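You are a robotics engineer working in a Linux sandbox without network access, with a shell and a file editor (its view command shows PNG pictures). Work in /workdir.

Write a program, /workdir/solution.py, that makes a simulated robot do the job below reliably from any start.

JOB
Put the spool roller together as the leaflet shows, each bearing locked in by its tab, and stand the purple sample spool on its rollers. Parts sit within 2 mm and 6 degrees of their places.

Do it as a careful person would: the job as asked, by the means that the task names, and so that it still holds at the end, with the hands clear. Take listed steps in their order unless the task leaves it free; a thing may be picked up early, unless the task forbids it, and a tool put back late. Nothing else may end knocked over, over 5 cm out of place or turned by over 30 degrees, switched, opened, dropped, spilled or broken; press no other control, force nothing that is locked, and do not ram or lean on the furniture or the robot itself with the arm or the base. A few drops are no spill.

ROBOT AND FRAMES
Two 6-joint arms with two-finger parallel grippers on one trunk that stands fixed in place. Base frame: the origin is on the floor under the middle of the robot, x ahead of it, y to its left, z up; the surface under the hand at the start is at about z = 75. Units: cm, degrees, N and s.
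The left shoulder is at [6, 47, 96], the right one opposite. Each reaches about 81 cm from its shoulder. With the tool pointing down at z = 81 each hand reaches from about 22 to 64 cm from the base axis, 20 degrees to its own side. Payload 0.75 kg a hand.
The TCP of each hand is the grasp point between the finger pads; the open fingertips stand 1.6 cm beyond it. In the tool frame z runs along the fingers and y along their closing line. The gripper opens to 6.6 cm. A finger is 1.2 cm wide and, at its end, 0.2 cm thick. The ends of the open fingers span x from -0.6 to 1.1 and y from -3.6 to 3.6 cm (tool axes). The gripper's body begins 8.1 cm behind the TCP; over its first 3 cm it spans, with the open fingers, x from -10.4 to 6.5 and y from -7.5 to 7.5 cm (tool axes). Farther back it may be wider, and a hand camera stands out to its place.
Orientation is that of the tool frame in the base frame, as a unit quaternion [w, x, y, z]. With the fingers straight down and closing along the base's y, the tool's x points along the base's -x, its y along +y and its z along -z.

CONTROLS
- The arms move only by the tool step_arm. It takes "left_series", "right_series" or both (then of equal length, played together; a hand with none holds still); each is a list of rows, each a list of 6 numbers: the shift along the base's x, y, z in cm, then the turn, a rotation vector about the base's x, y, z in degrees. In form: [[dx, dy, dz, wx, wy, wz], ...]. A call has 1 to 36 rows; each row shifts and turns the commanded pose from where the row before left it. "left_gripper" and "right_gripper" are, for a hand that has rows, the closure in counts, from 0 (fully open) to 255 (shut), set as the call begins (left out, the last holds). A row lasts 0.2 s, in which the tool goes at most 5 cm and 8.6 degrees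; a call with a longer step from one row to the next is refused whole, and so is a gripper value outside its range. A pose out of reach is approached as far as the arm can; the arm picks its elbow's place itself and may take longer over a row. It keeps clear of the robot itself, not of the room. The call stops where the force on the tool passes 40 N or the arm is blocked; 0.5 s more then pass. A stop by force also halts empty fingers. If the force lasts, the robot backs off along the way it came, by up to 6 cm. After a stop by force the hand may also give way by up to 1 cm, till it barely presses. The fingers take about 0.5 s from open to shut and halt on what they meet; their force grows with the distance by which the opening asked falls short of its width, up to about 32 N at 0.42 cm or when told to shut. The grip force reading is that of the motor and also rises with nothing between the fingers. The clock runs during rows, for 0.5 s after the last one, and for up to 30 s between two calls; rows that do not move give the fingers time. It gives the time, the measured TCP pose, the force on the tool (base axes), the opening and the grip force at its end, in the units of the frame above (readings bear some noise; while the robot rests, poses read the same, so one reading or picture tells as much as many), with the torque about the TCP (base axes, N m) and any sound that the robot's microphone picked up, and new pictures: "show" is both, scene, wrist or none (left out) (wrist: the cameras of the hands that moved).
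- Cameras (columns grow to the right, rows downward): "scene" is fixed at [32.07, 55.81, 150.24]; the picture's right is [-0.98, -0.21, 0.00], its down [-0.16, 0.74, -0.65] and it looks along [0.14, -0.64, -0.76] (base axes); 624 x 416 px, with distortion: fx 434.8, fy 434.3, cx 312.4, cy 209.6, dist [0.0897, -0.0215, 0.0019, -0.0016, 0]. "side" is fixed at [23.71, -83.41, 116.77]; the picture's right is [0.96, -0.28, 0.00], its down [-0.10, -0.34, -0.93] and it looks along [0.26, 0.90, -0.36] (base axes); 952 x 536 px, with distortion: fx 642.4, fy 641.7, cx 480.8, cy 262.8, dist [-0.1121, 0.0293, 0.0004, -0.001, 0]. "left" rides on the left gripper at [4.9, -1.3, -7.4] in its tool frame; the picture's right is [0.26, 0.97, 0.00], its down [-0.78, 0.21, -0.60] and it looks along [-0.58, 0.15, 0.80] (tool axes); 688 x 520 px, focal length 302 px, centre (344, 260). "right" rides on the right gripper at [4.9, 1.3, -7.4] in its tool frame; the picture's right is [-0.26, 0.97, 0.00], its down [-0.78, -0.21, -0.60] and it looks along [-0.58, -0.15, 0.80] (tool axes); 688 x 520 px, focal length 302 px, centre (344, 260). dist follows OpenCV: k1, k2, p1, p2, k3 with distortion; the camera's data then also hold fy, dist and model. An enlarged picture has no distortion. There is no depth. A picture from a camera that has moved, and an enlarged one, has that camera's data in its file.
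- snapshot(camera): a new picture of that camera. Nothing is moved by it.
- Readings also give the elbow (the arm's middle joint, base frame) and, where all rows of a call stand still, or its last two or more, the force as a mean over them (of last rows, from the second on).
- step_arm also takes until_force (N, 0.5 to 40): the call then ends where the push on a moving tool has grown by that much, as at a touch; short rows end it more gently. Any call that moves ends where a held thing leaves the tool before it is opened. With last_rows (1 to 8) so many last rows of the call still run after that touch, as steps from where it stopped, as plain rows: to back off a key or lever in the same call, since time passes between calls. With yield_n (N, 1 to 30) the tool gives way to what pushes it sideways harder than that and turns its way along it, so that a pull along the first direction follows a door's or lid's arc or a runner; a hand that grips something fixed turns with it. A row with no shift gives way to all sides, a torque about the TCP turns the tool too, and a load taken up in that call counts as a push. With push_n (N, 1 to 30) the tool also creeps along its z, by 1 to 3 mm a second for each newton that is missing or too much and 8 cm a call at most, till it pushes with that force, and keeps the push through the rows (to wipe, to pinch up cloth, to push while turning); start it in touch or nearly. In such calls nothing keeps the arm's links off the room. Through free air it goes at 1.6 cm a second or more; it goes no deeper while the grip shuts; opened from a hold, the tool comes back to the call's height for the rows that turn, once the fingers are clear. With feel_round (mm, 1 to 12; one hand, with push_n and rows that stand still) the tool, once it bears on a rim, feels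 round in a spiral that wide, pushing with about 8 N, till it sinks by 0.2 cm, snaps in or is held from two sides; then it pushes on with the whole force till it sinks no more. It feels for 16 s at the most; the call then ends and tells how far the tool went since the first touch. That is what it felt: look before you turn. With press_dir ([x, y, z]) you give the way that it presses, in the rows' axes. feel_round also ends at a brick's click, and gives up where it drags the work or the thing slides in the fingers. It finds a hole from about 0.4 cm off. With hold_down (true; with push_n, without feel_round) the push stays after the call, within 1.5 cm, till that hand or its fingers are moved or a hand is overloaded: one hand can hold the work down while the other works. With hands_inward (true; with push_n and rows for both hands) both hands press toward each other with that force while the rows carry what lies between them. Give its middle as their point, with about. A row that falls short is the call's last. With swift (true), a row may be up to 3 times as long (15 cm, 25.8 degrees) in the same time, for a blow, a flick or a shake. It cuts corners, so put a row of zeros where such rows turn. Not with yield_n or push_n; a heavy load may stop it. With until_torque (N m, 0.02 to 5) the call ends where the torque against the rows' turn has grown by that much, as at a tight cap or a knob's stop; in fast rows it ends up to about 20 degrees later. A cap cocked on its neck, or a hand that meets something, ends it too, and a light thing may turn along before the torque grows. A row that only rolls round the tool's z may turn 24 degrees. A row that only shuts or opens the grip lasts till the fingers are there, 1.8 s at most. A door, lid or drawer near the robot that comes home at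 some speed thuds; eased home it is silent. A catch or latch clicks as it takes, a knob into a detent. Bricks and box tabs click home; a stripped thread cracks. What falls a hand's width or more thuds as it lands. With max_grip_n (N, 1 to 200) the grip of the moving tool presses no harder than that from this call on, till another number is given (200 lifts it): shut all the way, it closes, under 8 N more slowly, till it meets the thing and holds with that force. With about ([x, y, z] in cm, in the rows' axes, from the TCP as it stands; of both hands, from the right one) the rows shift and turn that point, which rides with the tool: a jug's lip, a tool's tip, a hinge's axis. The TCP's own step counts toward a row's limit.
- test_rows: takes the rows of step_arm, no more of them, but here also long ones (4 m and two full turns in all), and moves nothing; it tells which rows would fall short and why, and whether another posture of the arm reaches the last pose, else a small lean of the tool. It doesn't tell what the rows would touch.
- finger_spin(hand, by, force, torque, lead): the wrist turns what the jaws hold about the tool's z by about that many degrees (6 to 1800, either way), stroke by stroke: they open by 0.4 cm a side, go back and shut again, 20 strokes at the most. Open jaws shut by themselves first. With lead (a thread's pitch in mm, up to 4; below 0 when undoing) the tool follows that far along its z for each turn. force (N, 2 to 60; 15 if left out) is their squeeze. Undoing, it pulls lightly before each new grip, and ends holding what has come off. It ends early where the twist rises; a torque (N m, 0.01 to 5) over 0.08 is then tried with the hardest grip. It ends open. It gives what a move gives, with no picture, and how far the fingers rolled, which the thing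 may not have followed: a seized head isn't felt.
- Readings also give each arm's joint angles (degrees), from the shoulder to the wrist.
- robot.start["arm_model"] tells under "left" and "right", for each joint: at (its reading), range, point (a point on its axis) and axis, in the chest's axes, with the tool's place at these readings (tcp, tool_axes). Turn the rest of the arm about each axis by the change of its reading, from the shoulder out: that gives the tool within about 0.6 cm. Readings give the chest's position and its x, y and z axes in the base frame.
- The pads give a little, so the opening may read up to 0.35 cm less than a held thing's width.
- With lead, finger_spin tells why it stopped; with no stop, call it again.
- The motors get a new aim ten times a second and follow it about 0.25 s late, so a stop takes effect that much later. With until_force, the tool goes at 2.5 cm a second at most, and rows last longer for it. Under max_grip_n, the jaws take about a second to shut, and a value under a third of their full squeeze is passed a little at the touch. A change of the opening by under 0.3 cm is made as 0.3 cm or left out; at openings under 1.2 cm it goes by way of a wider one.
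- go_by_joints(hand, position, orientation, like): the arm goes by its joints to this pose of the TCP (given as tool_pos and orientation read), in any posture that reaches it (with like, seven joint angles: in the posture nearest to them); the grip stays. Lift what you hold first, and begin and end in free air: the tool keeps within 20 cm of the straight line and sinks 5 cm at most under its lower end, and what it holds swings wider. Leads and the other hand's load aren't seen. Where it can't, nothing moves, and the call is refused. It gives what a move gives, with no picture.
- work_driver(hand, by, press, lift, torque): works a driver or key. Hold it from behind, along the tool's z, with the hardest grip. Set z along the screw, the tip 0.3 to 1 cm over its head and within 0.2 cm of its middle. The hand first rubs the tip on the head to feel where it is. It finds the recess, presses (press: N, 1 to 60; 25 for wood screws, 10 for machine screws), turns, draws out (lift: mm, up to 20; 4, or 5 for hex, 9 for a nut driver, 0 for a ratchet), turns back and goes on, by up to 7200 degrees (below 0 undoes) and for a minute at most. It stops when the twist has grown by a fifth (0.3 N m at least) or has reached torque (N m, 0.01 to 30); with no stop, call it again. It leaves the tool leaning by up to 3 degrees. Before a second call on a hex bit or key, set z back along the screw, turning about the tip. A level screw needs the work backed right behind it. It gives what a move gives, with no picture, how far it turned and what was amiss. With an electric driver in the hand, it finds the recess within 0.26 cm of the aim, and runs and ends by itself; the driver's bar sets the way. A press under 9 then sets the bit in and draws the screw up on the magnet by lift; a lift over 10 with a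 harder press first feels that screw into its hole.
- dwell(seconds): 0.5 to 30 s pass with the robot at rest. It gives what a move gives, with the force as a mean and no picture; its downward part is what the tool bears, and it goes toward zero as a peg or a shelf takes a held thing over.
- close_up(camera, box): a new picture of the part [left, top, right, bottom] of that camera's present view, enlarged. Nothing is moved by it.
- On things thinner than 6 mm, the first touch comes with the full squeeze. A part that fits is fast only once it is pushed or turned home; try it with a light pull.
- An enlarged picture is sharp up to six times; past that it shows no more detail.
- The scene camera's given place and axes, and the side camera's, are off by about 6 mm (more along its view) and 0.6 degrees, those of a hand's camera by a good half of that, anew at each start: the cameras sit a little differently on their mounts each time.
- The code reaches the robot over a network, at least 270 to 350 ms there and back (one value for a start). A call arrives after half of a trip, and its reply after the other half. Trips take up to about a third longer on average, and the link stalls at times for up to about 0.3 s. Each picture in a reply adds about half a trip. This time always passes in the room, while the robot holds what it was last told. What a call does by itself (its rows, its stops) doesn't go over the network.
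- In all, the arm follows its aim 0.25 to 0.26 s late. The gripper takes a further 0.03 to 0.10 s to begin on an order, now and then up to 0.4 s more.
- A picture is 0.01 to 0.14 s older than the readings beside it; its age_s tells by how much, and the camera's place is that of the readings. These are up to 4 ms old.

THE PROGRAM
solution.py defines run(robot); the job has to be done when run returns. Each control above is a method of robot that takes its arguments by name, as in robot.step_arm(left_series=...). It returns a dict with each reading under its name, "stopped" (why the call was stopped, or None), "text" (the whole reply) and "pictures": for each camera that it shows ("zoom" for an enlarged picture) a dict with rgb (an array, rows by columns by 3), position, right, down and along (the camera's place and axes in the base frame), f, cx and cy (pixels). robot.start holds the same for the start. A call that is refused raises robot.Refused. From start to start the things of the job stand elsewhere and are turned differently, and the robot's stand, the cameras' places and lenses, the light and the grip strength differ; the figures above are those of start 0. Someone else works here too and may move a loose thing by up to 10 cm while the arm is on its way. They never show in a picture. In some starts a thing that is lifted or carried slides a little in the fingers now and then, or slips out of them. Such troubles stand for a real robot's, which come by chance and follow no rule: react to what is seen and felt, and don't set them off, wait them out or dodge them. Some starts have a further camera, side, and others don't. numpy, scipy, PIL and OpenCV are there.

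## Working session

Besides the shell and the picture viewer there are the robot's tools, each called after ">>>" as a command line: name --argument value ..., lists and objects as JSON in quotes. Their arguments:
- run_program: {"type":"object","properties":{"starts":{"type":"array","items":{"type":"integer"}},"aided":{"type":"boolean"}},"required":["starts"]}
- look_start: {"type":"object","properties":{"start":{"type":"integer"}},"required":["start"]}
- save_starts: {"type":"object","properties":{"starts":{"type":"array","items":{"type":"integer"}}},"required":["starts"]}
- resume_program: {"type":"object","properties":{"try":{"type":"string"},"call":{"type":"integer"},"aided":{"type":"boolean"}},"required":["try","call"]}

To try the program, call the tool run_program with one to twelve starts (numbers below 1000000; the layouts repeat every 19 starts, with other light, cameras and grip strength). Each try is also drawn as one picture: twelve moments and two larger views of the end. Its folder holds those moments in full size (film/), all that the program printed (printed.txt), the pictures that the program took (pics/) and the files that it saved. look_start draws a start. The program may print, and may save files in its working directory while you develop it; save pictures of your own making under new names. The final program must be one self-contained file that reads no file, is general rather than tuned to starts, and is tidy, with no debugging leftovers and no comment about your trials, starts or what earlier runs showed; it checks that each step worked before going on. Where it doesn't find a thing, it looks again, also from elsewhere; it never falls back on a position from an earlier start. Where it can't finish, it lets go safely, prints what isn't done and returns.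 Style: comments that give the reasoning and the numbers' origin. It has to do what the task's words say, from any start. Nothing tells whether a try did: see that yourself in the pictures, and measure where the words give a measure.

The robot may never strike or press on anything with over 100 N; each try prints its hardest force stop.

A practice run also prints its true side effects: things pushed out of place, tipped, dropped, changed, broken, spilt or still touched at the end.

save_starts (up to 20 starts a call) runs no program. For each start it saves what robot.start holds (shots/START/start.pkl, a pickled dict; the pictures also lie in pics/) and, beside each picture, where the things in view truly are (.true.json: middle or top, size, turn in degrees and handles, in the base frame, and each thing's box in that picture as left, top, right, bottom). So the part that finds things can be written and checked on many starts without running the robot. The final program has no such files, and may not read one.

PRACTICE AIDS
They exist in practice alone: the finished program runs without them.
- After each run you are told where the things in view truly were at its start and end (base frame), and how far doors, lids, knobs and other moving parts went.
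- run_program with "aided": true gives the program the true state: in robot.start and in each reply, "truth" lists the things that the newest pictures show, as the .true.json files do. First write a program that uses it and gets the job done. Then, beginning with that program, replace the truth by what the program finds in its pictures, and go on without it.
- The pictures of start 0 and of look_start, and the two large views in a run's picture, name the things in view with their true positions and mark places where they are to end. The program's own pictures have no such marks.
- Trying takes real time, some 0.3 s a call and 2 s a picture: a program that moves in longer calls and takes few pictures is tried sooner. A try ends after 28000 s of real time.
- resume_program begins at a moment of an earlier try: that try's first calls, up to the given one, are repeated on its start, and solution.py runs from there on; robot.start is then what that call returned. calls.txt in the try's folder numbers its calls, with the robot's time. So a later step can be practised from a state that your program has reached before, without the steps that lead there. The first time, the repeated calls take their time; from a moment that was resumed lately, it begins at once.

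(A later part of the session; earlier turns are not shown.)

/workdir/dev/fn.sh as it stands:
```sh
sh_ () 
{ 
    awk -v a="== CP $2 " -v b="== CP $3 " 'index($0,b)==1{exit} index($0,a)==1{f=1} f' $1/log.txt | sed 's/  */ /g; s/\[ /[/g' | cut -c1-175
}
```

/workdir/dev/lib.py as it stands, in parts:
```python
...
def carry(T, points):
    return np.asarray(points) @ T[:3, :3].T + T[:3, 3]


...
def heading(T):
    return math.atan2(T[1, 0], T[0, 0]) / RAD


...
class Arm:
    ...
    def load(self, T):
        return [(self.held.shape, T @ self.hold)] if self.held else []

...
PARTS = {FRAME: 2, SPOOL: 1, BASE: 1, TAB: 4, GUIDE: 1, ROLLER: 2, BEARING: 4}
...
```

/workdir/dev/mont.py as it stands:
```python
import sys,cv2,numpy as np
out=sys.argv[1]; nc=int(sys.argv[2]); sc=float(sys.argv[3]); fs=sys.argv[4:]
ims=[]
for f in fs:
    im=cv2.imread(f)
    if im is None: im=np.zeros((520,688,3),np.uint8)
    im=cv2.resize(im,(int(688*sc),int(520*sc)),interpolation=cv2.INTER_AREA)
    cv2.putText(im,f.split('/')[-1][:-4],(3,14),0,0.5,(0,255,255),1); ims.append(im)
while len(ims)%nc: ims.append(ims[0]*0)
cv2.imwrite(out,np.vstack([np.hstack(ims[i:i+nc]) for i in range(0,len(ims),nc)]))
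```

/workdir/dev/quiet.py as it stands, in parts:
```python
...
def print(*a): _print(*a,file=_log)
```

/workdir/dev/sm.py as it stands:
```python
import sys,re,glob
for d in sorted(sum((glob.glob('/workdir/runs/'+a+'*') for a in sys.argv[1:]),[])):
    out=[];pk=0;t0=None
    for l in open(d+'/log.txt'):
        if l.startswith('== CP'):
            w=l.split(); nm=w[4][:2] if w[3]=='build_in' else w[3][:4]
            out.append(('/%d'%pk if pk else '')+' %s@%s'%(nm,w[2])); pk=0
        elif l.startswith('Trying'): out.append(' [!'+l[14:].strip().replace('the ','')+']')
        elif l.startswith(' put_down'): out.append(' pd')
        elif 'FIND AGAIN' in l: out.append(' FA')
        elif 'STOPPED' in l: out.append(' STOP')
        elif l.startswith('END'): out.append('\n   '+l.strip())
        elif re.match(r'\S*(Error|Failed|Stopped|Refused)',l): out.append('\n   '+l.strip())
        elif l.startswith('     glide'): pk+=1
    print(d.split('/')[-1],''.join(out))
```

```bash
cd /workdir/dev; python3 sm.py 020; cd ../runs; . ../dev/fn.sh; grep '== CP' 020_start9/log.txt | cut -c1-80
```

```text
020_start0  plac@211 pd plac@234 fr@234/15 fr@286/4 ro@325/5 ro@352/5 be@383/2 be@410/2 push@436 be@496 FA [!bearing does not sit right]/2 be@542/2 be@567/2 push@595 ta@678 pd/16 ta@762 FA FA FA FA FA FA [!tab does not come to lie handily] ta@820 FA FA FA [!fingers shut to wrong width for tab] ta@860 FA [!no grasp suits tab] ta@874 [!no grasp suits tab] ta@874 [!no grasp suits tab] ta@874 [!no grasp suits tab]
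   <run_path>.Failed: no grasp suits the tab
   END t 1734 cpu 159 calls 875 pics 340 built 10
020_start1  plac@147 pd plac@175 fr@175/3 fr@199/4 ro@229/5 ro@255/5 be@295/2 be@319/2 push@345 be@425/2 be@457 [!bearing does not sit right]/2 be@484/2 push@512 ta@567/3 ta@591/5 ta@621/20 ta@690 pd FA FA FA [!tab is no longer there] ta@739 FA FA FA [!tab is no longer there] ta@762 FA FA FA [!tab is no longer there] ta@785 FA FA FA [!tab is no longer there] ta@808 FA FA FA [!tab is no longer there] ta@831 FA FA FA [!tab is no longer there]
   <run_path>.Failed: the tab is no longer there
   END t 1760 cpu 114 calls 855 pics 297 built 12
020_start10  plac@142 [!base is no longer there] plac@151 FA pd plac@181 fr@181/14 fr@237/3 ro@265/5 ro@298/5 be@330 FA [!bearing does not sit right]/2 be@361 STOP [!stopped in row 4 (right hand): force on tool passed its limit at 40 N (readings are from after stop); commanded pose is now measured one] pd/1 be@399/2 be@424/2 push@450 FA [!a bearing is not to be found] be@588/2 push@614 [!a bearing does not go home] push@701 [!a bearing does not go home] push@787 [!a bearing does not go home] push@871 [!a bearing does not go home] push@955 [!a bearing does not go home] push@1036 [!a bearing does not go home]
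   <run_path>.Failed: a bearing does not go home
   END t 2028 cpu 135 calls 1123 pics 347 built 7
020_start11  plac@107 pd plac@136 fr@136/5 fr@171/3 ro@202/5 ro@231/5 be@264 FA [!a bearing is not to be found] be@371 FA [!a bearing is not to be found] be@472/2 be@498 FA [!a bearing is not to be found] be@605 FA [!a bearing is not to be found] be@734 pd FA [!a bearing is not to be found] be@860/2 push@891 be@949 FA [!a bearing is not to be found] be@1078
   IndexError: list index out of range
   END t 2089 cpu 231 calls 1080 pics 581 built 7
020_start8  plac@169 pd plac@196 fr@196/3 fr@221/5 ro@254/5 ro@281/5 be@314/2 be@343/2 push@370 be@425/2 be@451 FA/2 push@509 ta@564/3 ta@593 [!tab does not sit right]/3 ta@622/15 ta@675 [!tab does not go down]/5 ta@716/3 ta@730 [!no grasp suits tab] ta@731 [!no grasp suits tab] ta@732 [!no grasp suits tab] ta@733 [!no grasp suits tab] ta@733 [!no grasp suits tab] ta@733 [!no grasp suits tab]
   <run_path>.Failed: no grasp suits the tab
   END t 1418 cpu 99 calls 734 pics 252 built 12
020_start9  plac@93 fr@93/3 fr@119/4 ro@147/5 ro@175/5 be@204/2 be@232/2 push@260 be@337/2 be@364/2 push@392 ta@447/4 ta@474/5 ta@505/3 ta@534/3 gu@560/6 sp@590/4 None@622
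   END t 1218 cpu 80 calls 624 pics 183 built 15
== CP 93 place_base t 192 cpu 29 pics 55
== CP 93 build_in frame t 192 cpu 29 pics 55
== CP 119 build_in frame t 236 cpu 31 pics 62
== CP 147 build_in roller t 288 cpu 34 pics 69
== CP 175 build_in roller t 357 cpu 37 pics 76
== CP 204 build_in bearing t 423 cpu 39 pics 83
== CP 232 build_in bearing t 478 cpu 45 pics 92
== CP 260 push_home bearing t 537 cpu 49 pics 99
== CP 337 build_in bearing t 658 cpu 56 pics 115
== CP 364 build_in bearing t 720 cpu 59 pics 122
== CP 392 push_home bearing t 780 cpu 62 pics 129
== CP 447 build_in tab t 866 cpu 66 pics 141
== CP 474 build_in tab t 928 cpu 69 pics 148
== CP 505 build_in tab t 983 cpu 71 pics 155
== CP 534 build_in tab t 1037 cpu 73 pics 162
== CP 560 build_in guide t 1082 cpu 75 pics 169
== CP 590 build_in spool t 1141 cpu 77 pics 176
== CP 622 None t 1206 cpu 80 pics 183
```

```bash
cd /workdir/runs; . ../dev/fn.sh; sh_ 020_start0 678 875 | grep -v '^ glide' | head -120
```

```text
== CP 678 build_in tab t 1301 cpu 115 pics 256
 look tab True [46.65 -33.76 75.87] [-0.01 -0.18 -0.02 -0.89 -0.14 0.2 ] sh 0.92 vw 0.94 col 0.98 p189_look_tab
 take 682 right tab cost 4.1 w 1.20 gap 2.20 lean 23 [46.65 -33.76 75.87]
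 last look 1.00 p190_lastlook
 took gap 1.07 miss [-0.03 0.01 0. 0. 0. 0.13]
 put_down 692 tab [51.54 -21.51 75.55]
 hold 695 True [0.07 -0.06 -0.06 1.61 0.52 -0.77] raw [0.05 -0.07 -0.03 1.63 0.51 -0.78] lean 22 sh 0.97 vw 0.70 col 0.71 p191_hold
 look tab True [49.93 -21.64 75.88] [0.02 -0.22 0.02 0.87 1.02 0.05] sh 0.93 vw 0.93 col 1.00 p192_look_tab
 look tab True [49.96 -21.61 75.86] [0.05 0.02 0.02 -1.59 -1.29 0.17] sh 0.97 vw 0.98 col 0.97 p193_look_tab
 take 708 right tab cost 6.8 w 2.20 gap 3.10 lean 20 [49.96 -21.61 75.86]
 last look 0.98 p194_lastlook
 took gap 2.09 miss [0. 0.02 -0.09 0.08 -0. 0. ]
 hold 719 True [-0. -0.11 0.08 0.9 0.83 1.14] raw [-0.08 -0.14 0.21 0.95 0.8 1.15] lean 60 sh 0.97 vw 0.47 col 0.81 p195_hold
 assembly 721 right True [0.07 -0.02 0. 0.34 -0.01 0.15] z 75.01 whole 0.88 sh 0.91 vw 0.48 col 1.00 p196_asm
 peck 721
 press 725 [-0.22 0.09 2.09 -0.28 0.18 -0.58] F [-1. -0.4 8.8]
 press 733 [-0.09 0.02 2.11 -0.75 0.37 -0.4 ] F [-0.1 -0.6 7.6]
 hold 735 True [-0.03 -0.01 0.04 0.03 -0.07 0.01] raw [-0.09 -0.03 0.14 0.06 -0.1 0.03] lean 59 sh 0.96 vw 0.47 col 0.83 p197_hold
 assembly 737 right True [0.01 -0.03 -0. -0.16 0.12 0.14] z 75.01 whole 0.85 sh 0.92 vw 0.47 col 1.00 p198_asm
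 press 741 [-0.21 0.12 2.06 -0.25 0.62 -0.25] F [1.2 -0.4 9.2]
 press 745 [-0.12 -0.07 2.07 -0.55 0.39 -0.49] F [1.6 -0.6 8.7]
 press 751 [-0.12 -0.09 2.06 -0.73 0.43 -0.41] F [-0.1 -0.9 9.5]
 press 755 [0.22 0.12 1.38 0.32 0.12 -0.15] F [2. 0.7 2.1]
 seat 755
 assembly 761 right True [-0.01 0.01 -0.01 -0.08 -0.21 -0.31] z 75.01 whole 0.84 sh 0.94 vw 0.75 col 0.96 p199_asm
 inspect ok [0.01 -0.04 -0.01 -1.43 -0.2 0.16] sh 0.98 vw 0.65 col 0.88 p200_insp
== CP 762 build_in tab t 1479 cpu 121 pics 270
 look tab False [42.78 -33.79 75.91] [0. 0. 0. 0. 0. 0.] sh 0.98 vw 0.73 col 0.00 p201_look_tab
 FIND AGAIN tab [42.78 -33.79 75.91]
 recognise right tab YES [43.5 -33.32 75.72] sh 0.89 vw 0.73 col 0.94 p202_rec_tab_y
 scan right [42.78 -33.79 76. ] t 1492 cpu 123 []
 look tab False [42.79 -33.41 77.2 ] [0. 0. 0. 0. 0. 0.] sh 0.51 vw 0.85 col 0.76 p203_look_tab
 FIND AGAIN tab [42.79 -33.41 77.2 ]
 recognise right tab no [42.36 -34.08 75.94] sh 0.89 vw 0.62 col 1.00 p204_rec_tab_n
 recognise right tab no [42.42 -34.08 75.83] sh 0.93 vw 0.44 col 0.00 p205_rec_tab_n
 scan right [42.79 -33.41 76. ] t 1504 cpu 126 ['tab']
 recognise right tab YES [42.36 -34.02 75.97] sh 0.96 vw 0.71 col 1.00 p206_rec_tab_y
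 scan right [42.79 -33.41 76. ] t 1513 cpu 127 []
 look tab False [42.75 -33.83 75.88] [0. 0. 0. 0. 0. 0.] sh 1.00 vw 0.82 col 0.00 p207_look_tab
 FIND AGAIN tab [42.75 -33.83 75.88]
 recognise right tab no [42.43 -34.06 75.73] sh 0.97 vw 0.35 col 0.00 p208_rec_tab_n
 recognise right tab no [42.35 -34.04 75.95] sh 0.95 vw 0.57 col 1.00 p209_rec_tab_n
 recognise right tab no [40.74 -34.37 77.24] sh 0.62 vw 0.98 col 0.95 p210_rec_tab_n
 scan right [42.75 -33.83 76. ] t 1530 cpu 130 ['tab']
 scan right [42.75 -33.83 76. ] t 1540 cpu 130 ['tab']
 recognise right tab YES [43.2 -33.33 76.8 ] sh 0.79 vw 0.92 col 0.87 p211_rec_tab_y
 scan right [49.11 -27.46 76. ] t 1546 cpu 131 []
 look tab False [43.14 -33.31 77.17] [0. 0. 0. 0. 0. 0.] sh 0.53 vw 0.83 col 0.74 p212_look_tab
 FIND AGAIN tab [43.14 -33.31 77.17]
 recognise right tab YES [42.32 -34.08 75.98] sh 0.90 vw 0.65 col 1.00 p213_rec_tab_y
 scan right [43.14 -33.31 76. ] t 1560 cpu 133 []
 look tab False [42.36 -34.08 75.89] [0. 0. 0. 0. 0. 0.] sh 0.99 vw 0.79 col 0.00 p214_look_tab
 FIND AGAIN tab [42.36 -34.08 75.89]
 recognise right tab no [42.44 -34.05 75.74] sh 0.98 vw 0.33 col 0.00 p215_rec_tab_n
 recognise right tab no [42.41 -34.03 75.84] sh 0.99 vw 0.43 col 0.00 p216_rec_tab_n
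 scan right [42.36 -34.08 76. ] t 1573 cpu 136 ['tab']
 scan right [42.36 -34.08 76. ] t 1579 cpu 136 ['tab']
 recognise right tab YES [43.27 -33.45 76.6 ] sh 0.78 vw 0.92 col 0.80 p217_rec_tab_y
 scan right [48.72 -27.72 76. ] t 1584 cpu 137 []
 look tab False [43.06 -33.44 77.2 ] [0. 0. 0. 0. 0. 0.] sh 0.52 vw 0.85 col 0.75 p218_look_tab
 FIND AGAIN tab [43.06 -33.44 77.2 ]
 recognise right tab no [42.42 -34.08 75.79] sh 0.96 vw 0.35 col 0.00 p219_rec_tab_n
 recognise right tab no [42.46 -34.08 75.72] sh 0.98 vw 0.33 col 0.00 p220_rec_tab_n
 scan right [43.06 -33.44 76. ] t 1598 cpu 140 ['tab']
 recognise right tab YES [42.37 -34.04 76. ] sh 0.93 vw 0.90 col 1.00 p221_rec_tab_y
 scan right [43.06 -33.44 76. ] t 1607 cpu 141 []
Trying again: the tab does not come to lie handily
 recover 820 [(6.58, array([-3.54, -11.97, -19.12, 10.18, 19. , 120.61]))]
== CP 820 build_in tab t 1607 cpu 141 pics 309
 look tab False [42.36 -34.05 75.96] [0. 0. 0. 0. 0. 0.] sh 1.00 vw 0.52 col 0.00 p222_look_tab
 FIND AGAIN tab [42.36 -34.05 75.96]
 recognise right tab no [42.52 -34.03 75.67] sh 1.00 vw 0.23 col 0.00 p223_rec_tab_n
 scan right [42.36 -34.05 76. ] t 1629 cpu 144 ['tab']
 recognise right tab no [42.38 -34.03 75.93] sh 0.99 vw 0.57 col 1.00 p224_rec_tab_n
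 recognise right tab no [42.38 -34.03 75.92] sh 1.00 vw 0.58 col 1.00 p225_rec_tab_n
 scan right [42.36 -34.05 76. ] t 1634 cpu 146 ['tab']
 recognise right tab YES [43.28 -33.45 76.51] sh 0.81 vw 0.90 col 0.83 p226_rec_tab_y
 scan right [48.72 -27.68 76. ] t 1641 cpu 146 []
 look tab False [43.07 -33.46 77.2 ] [0. 0. 0. 0. 0. 0.] sh 0.55 vw 0.85 col 0.76 p227_look_tab
 FIND AGAIN tab [43.07 -33.46 77.2 ]
 recognise right tab no [42.44 -34.07 75.73] sh 0.97 vw 0.17 col 0.00 p228_rec_tab_n
 recognise right tab YES [42.22 -34.06 76.12] sh 0.74 vw 0.82 col 1.00 p229_rec_tab_y
 scan right [43.07 -33.46 76. ] t 1654 cpu 149 []
 look tab False [42.3 -33.92 75.91] [0. 0. 0. 0. 0. 0.] sh 1.00 vw 0.62 col 0.00 p230_look_tab
 FIND AGAIN tab [42.3 -33.92 75.91]
 recognise right tab no [42.52 -34.04 75.51] sh 1.00 vw 0.24 col 0.00 p231_rec_tab_n
 recognise right tab YES [43.3 -33.41 76.09] sh 0.74 vw 0.85 col 0.88 p232_rec_tab_y
 scan right [42.3 -33.92 76. ] t 1669 cpu 152 []
 look tab True [43.17 -33.42 76.95] [0.51 0.11 -0.24 -0.26 -5.36 1.65] sh 0.70 vw 0.91 col 0.80 p233_look_tab
 take 851 right tab cost 3.8 w 1.20 gap 2.10 lean 33 [43.17 -33.42 76.95]
 last look 0.64 p234_lastlook
Trying again: the fingers shut to the wrong width for the tab
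 recover 859 [(2.09, array([0.02, 0.01, 0.07, 0.01, 0.13, 0.29]))]
== CP 860 build_in tab t 1695 cpu 153 pics 331
 look tab True [42.86 -33.25 77.2 ] [-0.48 0.17 0.24 0.3 5.35 -2.28] sh 0.76 vw 0.59 col 1.00 p235_look_tab
 look tab False [42.86 -33.25 77.2 ] [0. 0. 0. 0. 0. 0.] sh 0.50 vw 0.88 col 0.75 p236_look_tab
 FIND AGAIN tab [42.86 -33.25 77.2 ]
 recognise right tab no [42.96 -33.76 75.85] sh 0.69 vw 0.72 col 0.93 p237_rec_tab_n
 recognise right tab no [42.39 -34.07 75.81] sh 0.98 vw 0.44 col 0.00 p238_rec_tab_n
 scan right [42.86 -33.25 76. ] t 1715 cpu 157 ['tab']
 recognise right tab YES [42.47 -33.95 75.96] sh 0.91 vw 0.78 col 0.83 p239_rec_tab_y
 scan right [42.86 -33.25 76. ] t 1724 cpu 158 []
Trying again: no grasp suits the tab
 recover 874 [(6.61, array([11.21, -3.21, -13.72, 41.35, -19.38, -110.81]))]
== CP 874 build_in tab t 1724 cpu 158 pics 340
Trying again: no grasp suits the tab
 recover 874 [(6.61, array([11.21, -3.21, -13.72, 41.35, -19.38, -110.81]))]
== CP 874 build_in tab t 1724 cpu 159 pics 340
Trying again: no grasp suits the tab
 recover 874 [(6.61, array([11.21, -3.21, -13.72, 41.35, -19.38, -110.81]))]
== CP 874 build_in tab t 1724 cpu 159 pics 340
Trying again: no grasp suits the tab
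Traceback (most recent call last):
 File "solution.py", line 1933, in finish
 try: f()
 ~^^
 File "solution.py", line 1944, in f
 b.calibrate(); b.survey(); b.work()
 ~~~~~~^^
 File "solution.py", line 1823, in work
```

```bash
cd /workdir/runs/020_start0; python3 ../../dev/mont.py /tmp/m.png 3 0.6 p201* p202* p203* p205* p206* p207* p211* p214* p221*
```

```text
(no output)
```

View /tmp/m.png

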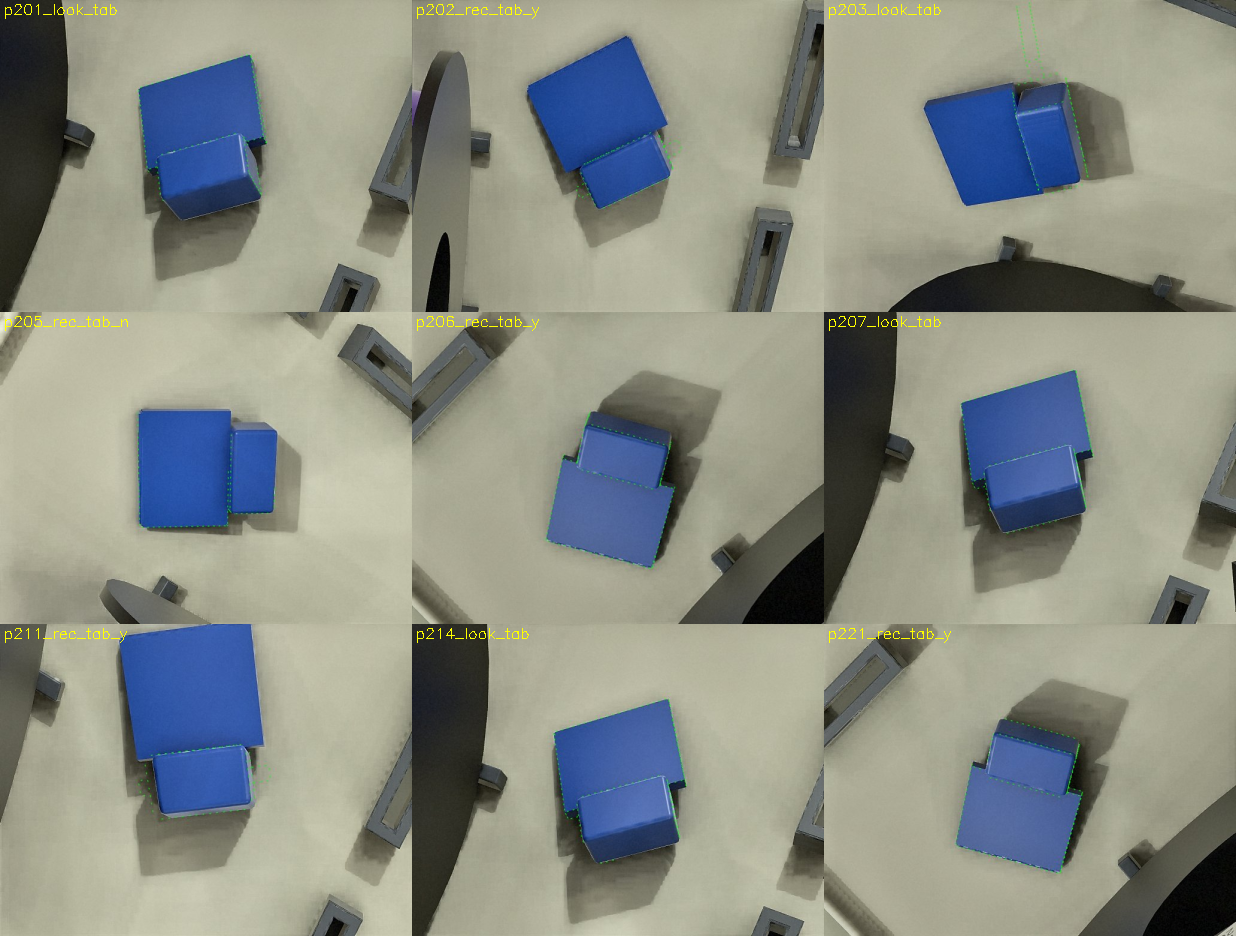

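```bash
cd /workdir/dev; cat > cp.py <<'E'
import pickle,sys
from lib import *
np.set_printoptions(precision=2,suppress=True,linewidth=170)
KINDS={k.name:k for k in PARTS}
d=pickle.load(open(sys.argv[1],'rb'))
for k,T,s in d['things']:
    if len(sys.argv)<3 or k in sys.argv[2:]: print(k,carry(T,KINDS[k].shape.centre),'up',T[2,:3],'built' if s is not None else '')
print([ (t[:3,3],round(heading(t),1)) for t in d['trays']])
E
python3 cp.py ../runs/020_start0/cp_211.pkl tab; python3 cp.py ../runs/020_start0/cp_762.pkl tab;  python3 cp.py ../runs/020_start1/cp_147.pkl tab; python3 cp.py ../runs/020_start1/cp_739.pkl tab; python3 cp.py ../runs/020_start8/cp_169.pkl tab; ls ../runs/020_start0 | grep -v '^p[0-9]\|^cp_'; python3 - <<'E'
import json
for s in (0,1,8):
    for t in json.load(open(f'/workdir/shots/{s}/pics/000_scene.true.json')) if 0 else []: pass
import glob; print(glob.glob('/workdir/shots/0/*/*'))
E
```

```text
tab [ 42.75 -33.8   75.91] up [0.02 0.98 0.2 ] 
tab [ 46.84 -33.53  75.9 ] up [-0.    0.98  0.2 ] 
tab [ 42.75 -33.83  75.88] up [-0.    0.98  0.19] 
tab [ 42.78 -33.79  75.91] up [-0.01  0.98  0.2 ] 
[(array([48.03,  9.79, 75.4 ]), 0.8), (array([ 47.11, -18.17,  75.4 ]), 176.4)]
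tab [ 42.56 -34.05  75.91] up [-0.01  0.98  0.21] 
tab [46.45 -7.37 80.02] up [-0.  0.  1.] built
tab [ 42.75 -33.83  75.88] up [-0.    0.98  0.19] 
tab [ 42.78 -33.79  75.91] up [-0.01  0.98  0.2 ] 
[(array([47.71, 10.03, 75.4 ]), 0.5), (array([ 46.77, -18.4 ,  75.4 ]), 176.9)]
tab [ 48.27 -23.85  75.89] up [-0.01  0.98  0.19] 
tab [ 41.02 -19.91  77.18] up [-0.03 -0.01  1.  ] 
tab [39.4  32.47 77.18] up [-0.04  0.02  1.  ] 
tab [44.92 32.29 77.18] up [ 0.04 -0.    1.  ] 
[(array([44.66, 21.48, 75.4 ]), -1.6), (array([45.75, -8.69, 75.4 ]), -175.9)]
tab [37.42 -0.14 80.03] up [0.01 0.   1.  ] built
tab [37.44  8.66 80.01] up [-0.01 -0.    1.  ] built
tab [43.44  8.65 79.98] up [-0.01 -0.    1.  ] built
tab [ 42.9  -12.35  75.83] up [0.01 0.99 0.16] 
[(array([43.8 , 21.75, 75.4 ]), -2.7), (array([45.2 , -8.91, 75.4 ]), -175.1)]
tab [ 33.3  -29.16  75.89] up [-0.01  0.98  0.2 ] 
tab [ 30.64 -24.5   77.17] up [-0.04 -0.04  1.  ] 
tab [28.56 22.42 77.17] up [ 0.04 -0.02  1.  ] 
tab [34.08 22.49 77.18] up [ 0.04 -0.    1.  ] 
[(array([34.26, 11.63, 75.4 ]), 0.7), (array([ 36.22, -13.58,  75.4 ]), 179.5)]
calls.txt
film
film.png
log.txt
pics
printed.txt
solution.py
['/workdir/shots/0/pics/000_scene.png', '/workdir/shots/0/pics/000_left.json', '/workdir/shots/0/pics/000_left.png', '/workdir/shots/0/pics/000_side.true.json', '/workdir/shots/0/pics/000_scene.json', '/workdir/shots/0/pics/000_scene.true.json', '/workdir/shots/0/pics/000_right.true.json', '/workdir/shots/0/pics/000_right.png', '/workdir/shots/0/pics/000_left.true.json', '/workdir/shots/0/pics/000_side.json', '/workdir/shots/0/pics/000_right.json', '/workdir/shots/0/pics/000_side.png']
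```

```bash
cd /workdir/runs; . ../dev/fn.sh; sh_ 020_start1 621 762 | head -100
```

```text
== CP 621 build_in tab t 1249 cpu 84 pics 203
 look tab True [40.85 -20.07 77.19] [0.07 0.05 0. 0.95 -0.24 0.2 ] sh 0.98 vw 0.80 col 0.76 p145_look_tab
 take 625 right tab cost 1.6 w 2.20 gap 3.10 lean 0 [40.85 -20.07 77.19]
 last look 1.00 p146_lastlook
 took gap 2.09 miss [0. -0.06 -0.04 0.2 0. 0. ]
 hold 638 True [0.08 -0.01 0.02 -0.25 -0.77 0.33] raw [0.1 -0.01 -0.02 -0.26 -0.79 0.33] lean 0 sh 0.87 vw 0.83 col 0.98 p147_hold
 assembly 639 right True [-0.07 0.11 0. -0.2 0.48 0.07] z 75.00 whole 0.90 sh 0.96 vw 0.78 col 0.98 p148_asm
 peck 639
 glide 641 [-0.13 0.11 2.38 -0.21 0.17 -0.23] F [0.5 0.3 0.7]
 glide 642 [-0.16 0.06 2.12 -0.3 0.25 -0.14] F [1.7 0.6 10.5]
 press 643 [-0.13 0.14 2.11 -0.3 0.25 -0.06] F [2.4 2.4 10.8]
 glide 645 [0.19 0.13 2.21 0.04 -0.06 -0.06] F [0.6 1.5 1.2]
 glide 647 [0.07 0.23 2.23 0.04 -0.06 0.26] F [-1.5 -1.3 1. ]
 glide 648 [-0.14 0.06 2.11 -0.21 0.17 -0.06] F [-2.8 -5.6 2.9]
 press 649 [-0.23 0.16 2.1 -0.13 0.26 -0.14] F [-0.4 -1.4 7.8]
 glide 651 [0. 0.27 2.21 0.12 0.02 -0.06] F [-2.2 -2.3 1.1]
 glide 652 [-0.18 -0.02 2.13 -0.29 0.25 0.1 ] F [-4.8 -6.6 3.5]
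 press 653 [-0.24 0.03 2.09 -0.14 0.42 0.09] F [2. 3.8 9.5]
 hold 655 True [0. -0. -0.01 0.02 -0.11 0.07] raw [0.01 0. -0.04 0.02 -0.11 0.07] lean 1 sh 0.87 vw 0.81 col 0.98 p149_hold
 assembly 656 right True [0. 0.03 0. -0. 0.01 0.01] z 75.00 whole 0.92 sh 0.97 vw 0.78 col 1.00 p150_asm
 glide 658 [-0.09 -0.1 2.44 -0.27 0.17 0.02] F [0. 1.8 1.4]
 glide 660 [0.02 0.26 2.15 0.14 -0.07 0.02] F [-3.2 -4.1 0.4]
 glide 662 [-0.07 -0.02 2.32 -0.19 0.25 0.02] F [1.2 0.5 1.1]
 glide 664 [0.1 0.31 2.17 0.39 -0.14 0.02] F [-3.3 -4.1 -0.1]
 glide 666 [0.12 0.39 2.16 0.55 -0.13 0.02] F [-4.4 -6. 0.9]
 hold 668 True [0. -0. -0.01 0.09 0.01 -0.02] raw [0.01 -0. -0.03 0.09 0.01 -0.02] lean 1 sh 0.89 vw 0.81 col 0.98 p151_hold
 assembly 669 right True [0.01 -0.01 0.01 0.01 -0.03 0.01] z 75.01 whole 0.94 sh 0.96 vw 0.78 col 1.00 p152_asm
 glide 671 [-0.09 -0.04 2.4 -0.1 0.05 0.02] F [0.3 -0.1 1.2]
 glide 673 [-0.07 0.11 2.34 -0.34 -0.05 -0.13] F [0.2 0. 1.1]
 glide 674 [-0.34 -0.1 2.14 -0.52 0.44 -0.05] F [-1.4 -2.2 2.2]
 press 675 [-0.37 -0.06 2.11 -0.6 0.51 -0.05] F [2.5 3.3 10. ]
 glide 677 [-0.1 0.2 2.24 0.14 -0.03 -0.13] F [-2.7 -3.3 0.3]
 glide 678 [-0.26 -0.12 2.15 -0.43 0.2 0.03] F [-4.2 -6.1 2.1]
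 press 679 [-0.31 -0.08 2.12 -0.6 0.51 0.03] F [2.3 3.2 9.5]
 glide 681 [-0.04 -0.08 2.16 -0.1 0.05 0.03] F [0.8 1.6 0.6]
 glide 682 [-0.09 -0.28 2.12 -0.51 0.12 0.03] F [-2.7 -3.3 3.7]
 press 683 [0.11 0.07 1.6 0.31 -0.35 0.04] F [-1.5 -2.5 0.7]
 seat 683
 glide 684 [-0. -0.05 0.03 -0.19 0.12 0.07] F [0.4 -1.6 1.6]
 assembly 689 right True [0.01 -0.04 -0. -0.05 0.01 0.19] z 75.00 whole 0.89 sh 0.96 vw 0.63 col 0.98 p153_asm
 inspect ok [0.07 0.03 0. -0.03 -0.96 -0.4 ] sh 0.95 vw 0.62 col 0.95 p154_insp
== CP 690 build_in tab t 1385 cpu 87 pics 214
 look tab True [48.06 -23.95 75.87] [-0.22 -0.12 -0.02 -0.32 0.07 0.86] sh 0.93 vw 0.96 col 0.98 p155_look_tab
 take 693 right tab cost 4.5 w 1.20 gap 2.20 lean 23 [48.06 -23.95 75.87]
 last look 0.97 p156_lastlook
 took gap 1.06 miss [0.11 0.07 0. 0. 0. -0.12]
 put_down 702 tab [40.99 -12.22 75.55]
 hold 704 True [0.1 -0.05 -0.04 1.69 0.01 -0.07] raw [0.08 -0.06 0. 1.72 -0.01 -0.08] lean 23 sh 0.95 vw 0.70 col 0.94 p157_hold
 look tab True [42.82 -12.38 75.87] [0.02 -0.13 0.05 -0.57 -0.28 -0.14] sh 0.93 vw 0.96 col 1.00 p158_look_tab
 look tab False [42.82 -12.38 75.87] [0. 0. 0. 0. 0. 0.] sh 0.99 vw 1.00 col 0.35 p159_look_tab
 FIND AGAIN tab [42.82 -12.38 75.87]
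 recognise right tab YES [42.84 -12.4 75.87] sh 0.81 vw 0.87 col 1.00 p160_rec_tab_y
 scan right [42.82 -12.38 76. ] t 1456 cpu 91 []
 look tab False [42.82 -12.42 75.92] [0. 0. 0. 0. 0. 0.] sh 0.97 vw 1.00 col 0.37 p161_look_tab
 FIND AGAIN tab [42.82 -12.42 75.92]
 recognise right tab YES [42.93 -12.35 75.77] sh 0.83 vw 0.87 col 1.00 p162_rec_tab_y
 scan right [42.82 -12.42 76. ] t 1470 cpu 92 []
 look tab False [42.9 -12.37 75.86] [0. 0. 0. 0. 0. 0.] sh 0.98 vw 1.00 col 0.42 p163_look_tab
 FIND AGAIN tab [42.9 -12.37 75.86]
 recognise right tab YES [42.9 -12.34 75.81] sh 0.80 vw 0.89 col 0.98 p164_rec_tab_y
 scan right [42.9 -12.37 76. ] t 1484 cpu 93 []
 take 734 right tab cost 8.7 w 2.20 gap 3.10 lean 21 [42.9 -12.35 75.83]
 last look 0.47 p165_lastlook
Trying again: the tab is no longer there
 recover 738 [(3.08, array([-0.19, 0.22, -2.18, -0.16, -0.35, -0.36]))]
== CP 739 build_in tab t 1499 cpu 93 pics 232
 look tab False [42.9 -12.35 75.83] [0. 0. 0. 0. 0. 0.] sh 0.90 vw 1.00 col 0.43 p166_look_tab
 FIND AGAIN tab [42.9 -12.35 75.83]
 recognise right tab YES [42.85 -12.38 75.89] sh 0.82 vw 0.88 col 1.00 p167_rec_tab_y
 scan right [42.9 -12.35 76. ] t 1508 cpu 95 []
 look tab False [42.83 -12.39 75.92] [0. 0. 0. 0. 0. 0.] sh 0.97 vw 1.00 col 0.33 p168_look_tab
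 FIND AGAIN tab [42.83 -12.39 75.92]
 recognise right tab YES [42.83 -12.41 75.89] sh 0.84 vw 0.88 col 1.00 p169_rec_tab_y
 scan right [42.83 -12.39 76. ] t 1521 cpu 96 []
 look tab False [42.81 -12.41 75.92] [0. 0. 0. 0. 0. 0.] sh 0.99 vw 1.00 col 0.35 p170_look_tab
 FIND AGAIN tab [42.81 -12.41 75.92]
 recognise right tab YES [42.83 -12.37 75.88] sh 0.84 vw 0.87 col 1.00 p171_rec_tab_y
 scan right [42.81 -12.41 76. ] t 1534 cpu 97 []
 take 757 right tab cost 7.6 w 2.20 gap 3.10 lean 18 [42.81 -12.39 75.93]
 last look 0.53 p172_lastlook
Trying again: the tab is no longer there
 recover 761 [(3.08, array([0.03, 0.23, -2.17, -0.18, 0.03, -0.25]))]
```

```bash
cd /workdir/runs/020_start1; python3 ../../dev/mont.py /tmp/m.png 3 0.6 p158* p159* p165* p147* p148* p152*; cd ..; . ../dev/fn.sh; sh_ 020_start8 593 734 | head -130
```

```text
== CP 593 build_in tab t 1141 cpu 89 pics 225
 look tab True [28.31 22.91 77.19] [-0.07 0.09 0.02 1.36 1.75 -0.05] sh 0.98 vw 0.78 col 0.88 p161_look_tab
 take 596 left tab cost 1.5 w 2.20 gap 3.10 lean 0 [28.31 22.91 77.19]
 last look 0.98 p162_lastlook
 took gap 2.10 miss [0. 0.01 -0.11 -0.11 0. 0. ]
 hold 610 True [-0.03 0.01 -0.02 0.07 -0.68 -0.59] raw [-0.01 0. -0.05 0.07 -0.69 -0.6 ] lean 0 sh 0.84 vw 0.72 col 0.95 p163_hold
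 assembly 611 left True [-0.01 0. 0. 0.03 0.31 0.11] z 75.00 whole 0.86 sh 0.97 vw 0.63 col 1.00 p164_asm
 peck 611
 glide 613 [-0.04 0.24 2.15 0.17 0.08 0.09] F [-0.4 1.1 2.8]
 glide 614 [0.01 0.18 1.52 0.18 0.08 0.11] F [0. 0.7 2. ]
 seat 614
 glide 615 [0.04 0.11 -0.07 -0.05 -0.19 -0.15] F [1. -1.5 5.5]
 assembly 620 left True [0.02 -0.04 -0.01 -0.05 -0.13 0.05] z 75.00 whole 0.95 sh 0.95 vw 0.49 col 0.98 p165_asm
 inspect FAIL [0.01 1.11 -0.57 14.89 -0.15 0.21] sh 0.95 vw 0.57 col 0.96 p166_insp
Trying again: the tab does not sit right
 recover 621 [(6.6, array([18.47, -2.4 , -9.84, 0.24, 0.86, 0.98]))]
== CP 622 build_in tab t 1191 cpu 90 pics 232
 look tab True [30.97 -24.24 77.18] [0.32 0.53 0.06 7.14 -1. 0.19] sh 0.91 vw 0.76 col 0.93 p167_look_tab
 take 626 right tab cost 1.5 w 2.20 gap 3.10 lean 0 [30.97 -24.24 77.18]
 last look 0.95 p168_lastlook
 took gap 2.12 miss [0. -0.06 0.06 -0.13 0. 0. ]
 hold 637 True [-0.12 -0.12 -0.04 2.1 -1.87 0.21] raw [-0.1 -0.11 -0.09 2.12 -1.89 0.21] lean 0 sh 0.80 vw 0.73 col 0.98 p169_hold
 assembly 638 right True [-0.06 0.1 -0.02 -0.65 0.3 0. ] z 74.98 whole 0.93 sh 0.92 vw 0.79 col 1.00 p170_asm
 peck 638
 glide 640 [-0.1 0.05 2.26 -0.25 0.24 0.01] F [0.5 1.1 1. ]
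 glide 641 [-0.13 -0.07 2. -0.57 0.41 -0.01] F [-0.4 -0.5 8.9]
 press 642 [-0.13 -0.05 1.99 -0.57 0.41 -0.01] F [0.3 1.7 10.2]
 glide 644 [-0.14 -0.1 2.49 -0.74 0.39 0.02] F [-1.4 -0.9 1. ]
 glide 646 [0.04 0.34 2.2 -0.09 0.25 0.08] F [0.6 -0.4 1.2]
 glide 648 [0.1 0.33 2.14 0.17 0.17 -0.17] F [-0.8 -0.5 0.6]
 hold 650 True [0.01 0.04 -0.02 -0.67 0.03 0.27] raw [0.02 0.05 -0.05 -0.7 0.06 0.3 ] lean 2 sh 0.76 vw 0.72 col 0.95 p171_hold
 assembly 651 right True [0. 0.04 0. 0.04 -0.22 0.1 ] z 74.98 whole 0.90 sh 0.94 vw 0.71 col 1.00 p172_asm
 glide 653 [-0.17 0.14 2.3 -0.14 0. -0.16] F [0.4 0.9 1.4]
 glide 654 [-0.2 0.1 2.05 -0.21 0.26 -0.19] F [-1.8 -1.8 8.4]
 press 655 [-0.2 0.13 2.04 -0.12 0.35 -0.2 ] F [1.2 1.8 7.9]
 glide 657 [0.04 0.13 2.2 0.22 0.19 -0.34] F [-0.2 1.2 1.6]
 glide 658 [0. 0.01 2.02 -0.36 0.27 0.13] F [0.2 -0.1 9.4]
 press 659 [-0. 0.02 2. -0.36 0.27 -0.03] F [0.1 1.7 9.5]
 glide 661 [0.21 -0.01 2.23 -0.28 0.02 0.48] F [-0.1 0. 1.1]
 glide 663 [-0.01 0.11 2.25 -0.28 0.35 -0.03] F [1. 0.9 1.7]
 glide 664 [-0.04 0.07 2.03 -0.2 0.27 0.05] F [-3.4 -5.3 3.6]
 press 665 [-0.06 0.08 2. -0.52 0.43 -0.04] F [2.2 3. 8.9]
 glide 667 [0.14 0.13 2.24 -0.12 0.02 -0.01] F [-0.2 0.8 0.9]
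 glide 668 [0.15 0.1 1.7 0.14 -0.05 -0.03] F [0.1 1.2 2.1]
 seat 668
 glide 669 [0.14 0.08 -0.12 0.01 0.17 0.04] F [0.7 0.2 5.1]
 assembly 674 right True [0.01 -0. 0.01 0.03 0.11 0.01] z 75.00 whole 0.90 sh 0.93 vw 0.62 col 0.93 p173_asm
 inspect ok [-0.05 -0.04 0.02 -0.83 0.23 0.17] sh 0.85 vw 0.65 col 0.98 p174_insp
== CP 675 build_in tab t 1293 cpu 94 pics 241
 look tab True [31.8 3.91 76.8 ] [1.05 -1.56 -2.62 -14.87 0.11 -0.04] sh 0.90 vw 0.70 col 0.94 p175_look_tab
 look tab True [33.32 -28.88 75.9 ] [-0. 0.12 0.01 0.36 0.49 -0.47] sh 0.94 vw 0.98 col 0.98 p176_look_tab
 take 683 right tab cost 5.4 w 2.20 gap 3.10 lean 28 [33.32 -28.88 75.9 ]
 last look 0.97 p177_lastlook
 took gap 2.10 miss [0. 0.28 -0.08 0.35 -0. -0. ]
 hold 699 True [-0.17 -0.08 -0.04 1.06 -1.42 1.2 ] raw [-0.24 -0.09 0.07 1.14 -1.44 1.24] lean 50 sh 0.96 vw 0.51 col 0.71 p178_hold
 assembly 701 right True [0.04 0.08 0.02 -0.15 -0.25 0.12] z 75.01 whole 0.78 sh 0.85 vw 0.48 col 0.94 p179_asm
 peck 701
 glide 703 [-0. 0.28 2.13 0.08 0.34 0.33] F [-0.7 -0.7 0.9]
 glide 705 [-0.05 -0.04 2.38 -0.36 0.41 0.32] F [0.8 0.8 1.4]
 glide 707 [0.04 0.02 2.33 -0.54 0.22 0.23] F [-2.2 -2.7 1.2]
 glide 708 [0.1 0. 1.75 -0.44 0.18 0.39] F [-2.3 -1.4 0.9]
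 seat 708
 glide 709 [-0.02 -0.85 1.45 -2.15 0.93 0.56] F [-6.1 -5.2 15.7]
 press 710 [0. -0.83 1.45 -2.24 0.73 0.31] F [-1.3 -0.1 11. ]
 press 711 [-0.01 -0.83 1.45 -2.34 0.67 -0.03] F [-3.2 -2.2 12.3]
 press 712 [0. -0.86 1.44 -2.47 0.73 -0.15] F [1.4 0.2 10.5]
 press 713 [0.01 -0.88 1.46 -2.68 0.94 -0.17] F [1.7 -2.4 10.3]
 press 714 [0. -0.83 1.45 -2.49 0.82 -0.38] F [-3.6 -0.6 12.4]
 press 715 [0. -0.82 1.43 -2.46 0.78 -0.46] F [-2.5 -1.3 11.3]
Trying again: the tab does not go down
 recover 715 [(2.12, array([0.53, 23.41, -7.43, -18.87, 69.48, 71.3 ]))]
== CP 716 build_in tab t 1380 cpu 96 pics 248
 hold 718 True [0.19 -0.12 0.21 1.56 5.41 1.13] raw [0.18 -0.12 0.23 1.59 5.43 1.14] lean 50 sh 0.84 vw 0.49 col 0.93 p180_hold
 assembly 720 right True [0.01 -0.05 -0.01 0.15 0.02 -0.11] z 75.01 whole 0.78 sh 0.86 vw 0.46 col 1.00 p181_asm
 peck 720
 glide 722 [0.03 0.05 2.39 -0.29 0.18 0.28] F [-1. -1.4 1.1]
 glide 723 [-0.08 0.06 1.76 -0.23 0.38 0.16] F [-0.5 0.9 2. ]
 seat 723
 glide 724 [-0.12 0.11 -0.19 0.14 -0.03 0.05] F [-4.2 -5.9 4.1]
 assembly 729 right True [0.03 0.05 -0. 0.16 -0.17 -0.24] z 75.01 whole 0.82 sh 0.95 vw 0.59 col 0.78 p182_asm
 inspect ok [0.07 -0.18 0. -6.38 -2.13 1.01] sh 0.63 vw 0.71 col 0.00 p183_insp
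== CP 730 build_in tab t 1402 cpu 98 pics 252
Trying again: no grasp suits the tab
 recover 730 [(6.6, array([-3.71, 18.53, -9.88, -16.92, 61.97, 70.75]))]
== CP 731 build_in tab t 1406 cpu 98 pics 252
Trying again: no grasp suits the tab
 recover 731 [(6.6, array([-6. , 15.81, -12.19, -18.05, 62.04, 70.78]))]
== CP 732 build_in tab t 1409 cpu 98 pics 252
Trying again: no grasp suits the tab
 recover 732 [(6.6, array([-8.24, 13.12, -14.43, -18.8 , 61.99, 70.54]))]
== CP 733 build_in tab t 1411 cpu 98 pics 252
Trying again: no grasp suits the tab
 recover 733 [(6.6, array([-10.34, 10.28, -16.55, -19.97, 62.05, 70.39]))]
== CP 733 build_in tab t 1411 cpu 99 pics 252
Trying again: no grasp suits the tab
 recover 733 [(6.6, array([-10.34, 10.28, -16.55, -19.97, 62.05, 70.39]))]
== CP 733 build_in tab t 1411 cpu 99 pics 252
Trying again: no grasp suits the tab
Traceback (most recent call last):
 File "solution.py", line 1933, in finish
 try: f()
 ~^^
 File "solution.py", line 1944, in f
 b.calibrate(); b.survey(); b.work()
 ~~~~~~^^
 File "solution.py", line 1823, in work
 step()
 ~~~~^^
 File "solution.py", line 1715, in build_in
 arm = self.holder() or self.fetch([thing for thing in self.all(kind) if thing.seat is None], goals)
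 ~~~~~~~~~~^^^^^^^^^^^^^^^^^^^^^^^^^^^^^^^^^^^^^^^^^^^^^^^^^^^^^^^^^^^^^^^^^^
 File "solution.py", line 1474, in fetch
 raise Failed(f'no grasp suits the {things[0].kind.name}')
<run_path>.Failed: no grasp suits the tab

END t 1418 cpu 99 calls 734 pics 252 built 12
```

View /tmp/m.png

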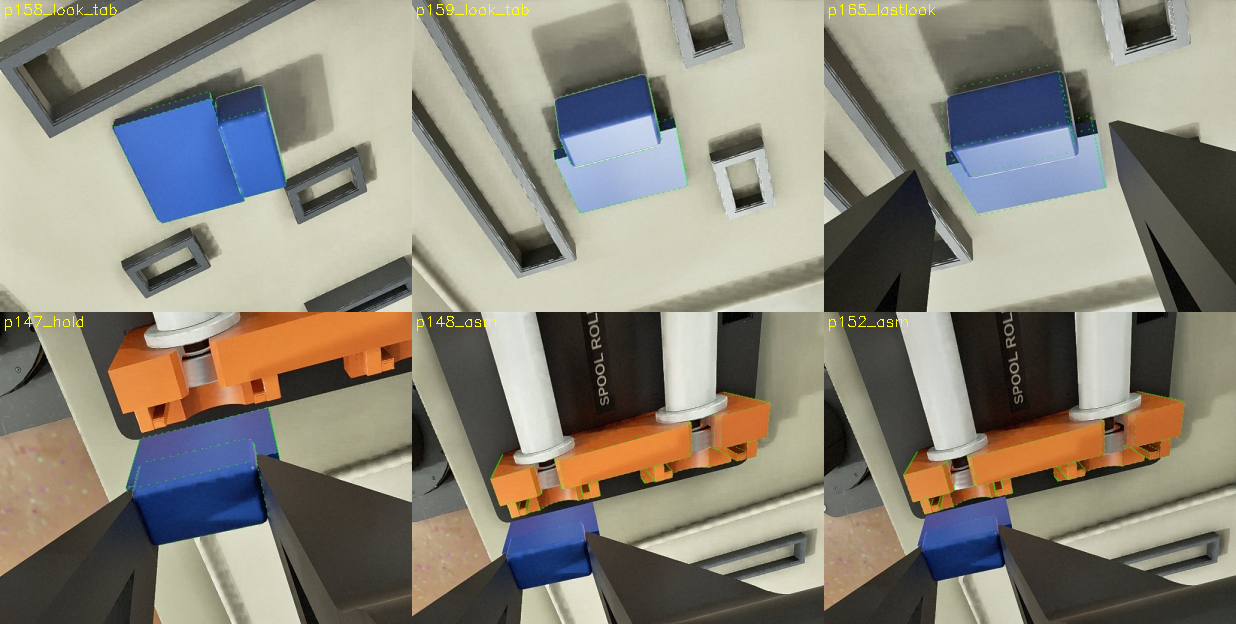

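```bash
cd /workdir/runs/020_start8; python3 ../../dev/mont.py /tmp/m.png 3 0.65 p163* p164* p165* p166* p175* p178* p179* p182* p183*
```

```text
(no output)
```

View /tmp/m.png

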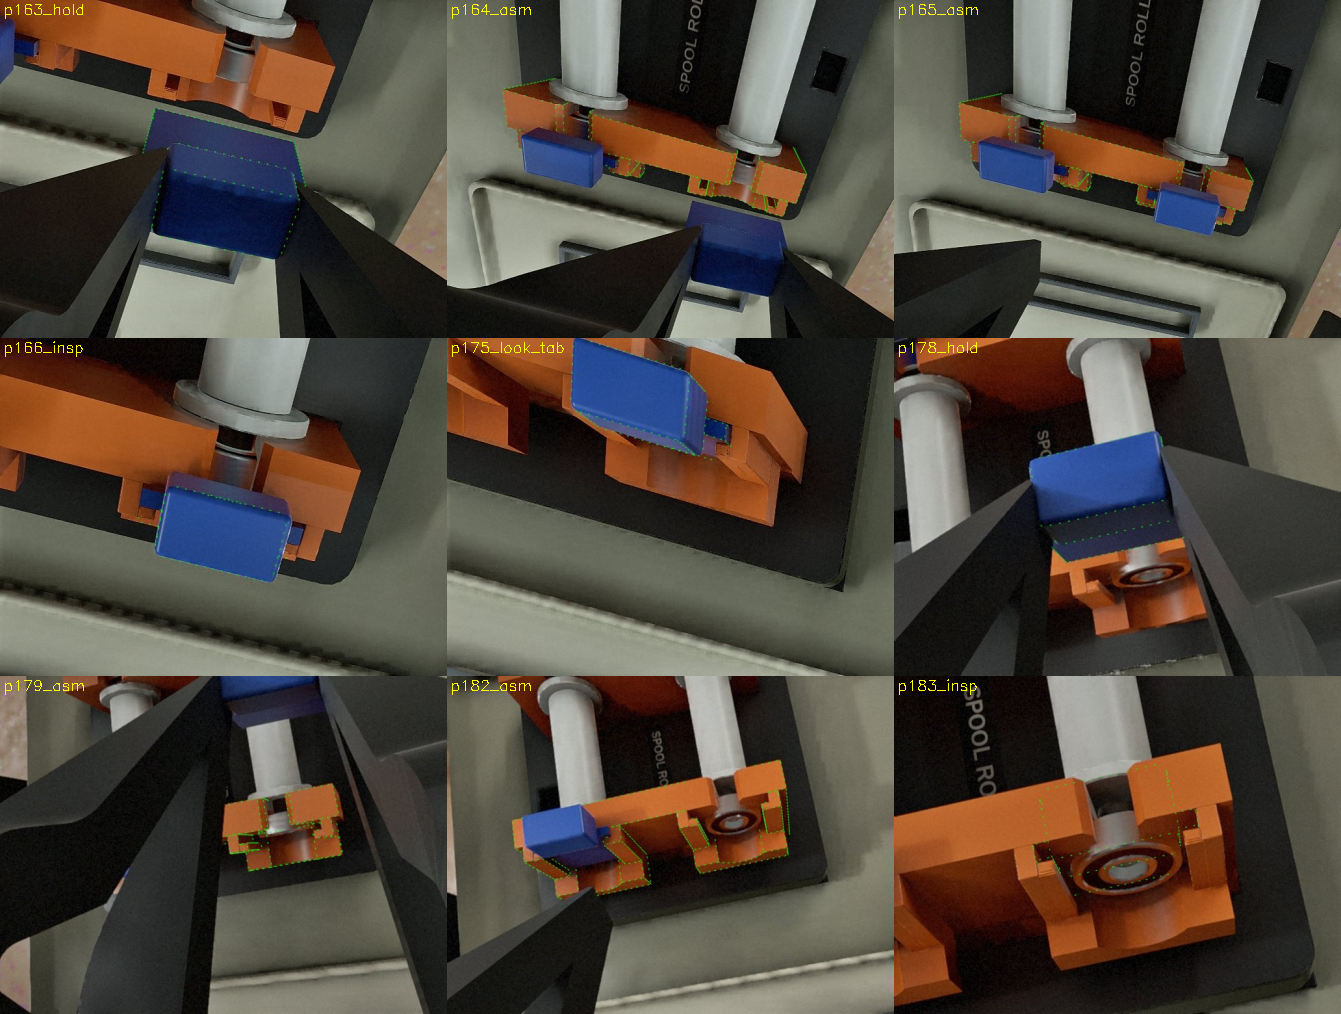

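```bash
cd /workdir/runs/020_start8; sed -n '700,730p' calls.txt | cut -c1-220; python3 ../../dev/mont.py /tmp/m.png 3 0.65 p176* p177* p178* p180* p181* p182*; tail -20 printed.txt
```

```text
700 1348.4 s step_arm
701 1348.7 s close_up
702 1352.1 s step_arm
703 1354.9 s step_arm
704 1356.5 s step_arm
705 1359.8 s step_arm
706 1361.2 s step_arm
707 1363.6 s step_arm
708 1365.5 s step_arm
709 1367.7 s step_arm
710 1369.3 s step_arm
711 1370.9 s step_arm
712 1372.6 s step_arm
713 1374.2 s step_arm
714 1375.9 s step_arm
715 1377.5 s step_arm
716 1380.2 s step_arm
717 1381.8 s step_arm
718 1382.1 s close_up
719 1384.2 s step_arm
720 1384.5 s close_up
721 1387.4 s step_arm
722 1389.8 s step_arm
723 1391.6 s step_arm
724 1393.9 s step_arm
725 1395.5 s step_arm
726 1397.2 s step_arm
727 1400.1 s step_arm
728 1402.0 s step_arm
729 1402.3 s close_up
730 1403.3 s close_up
```

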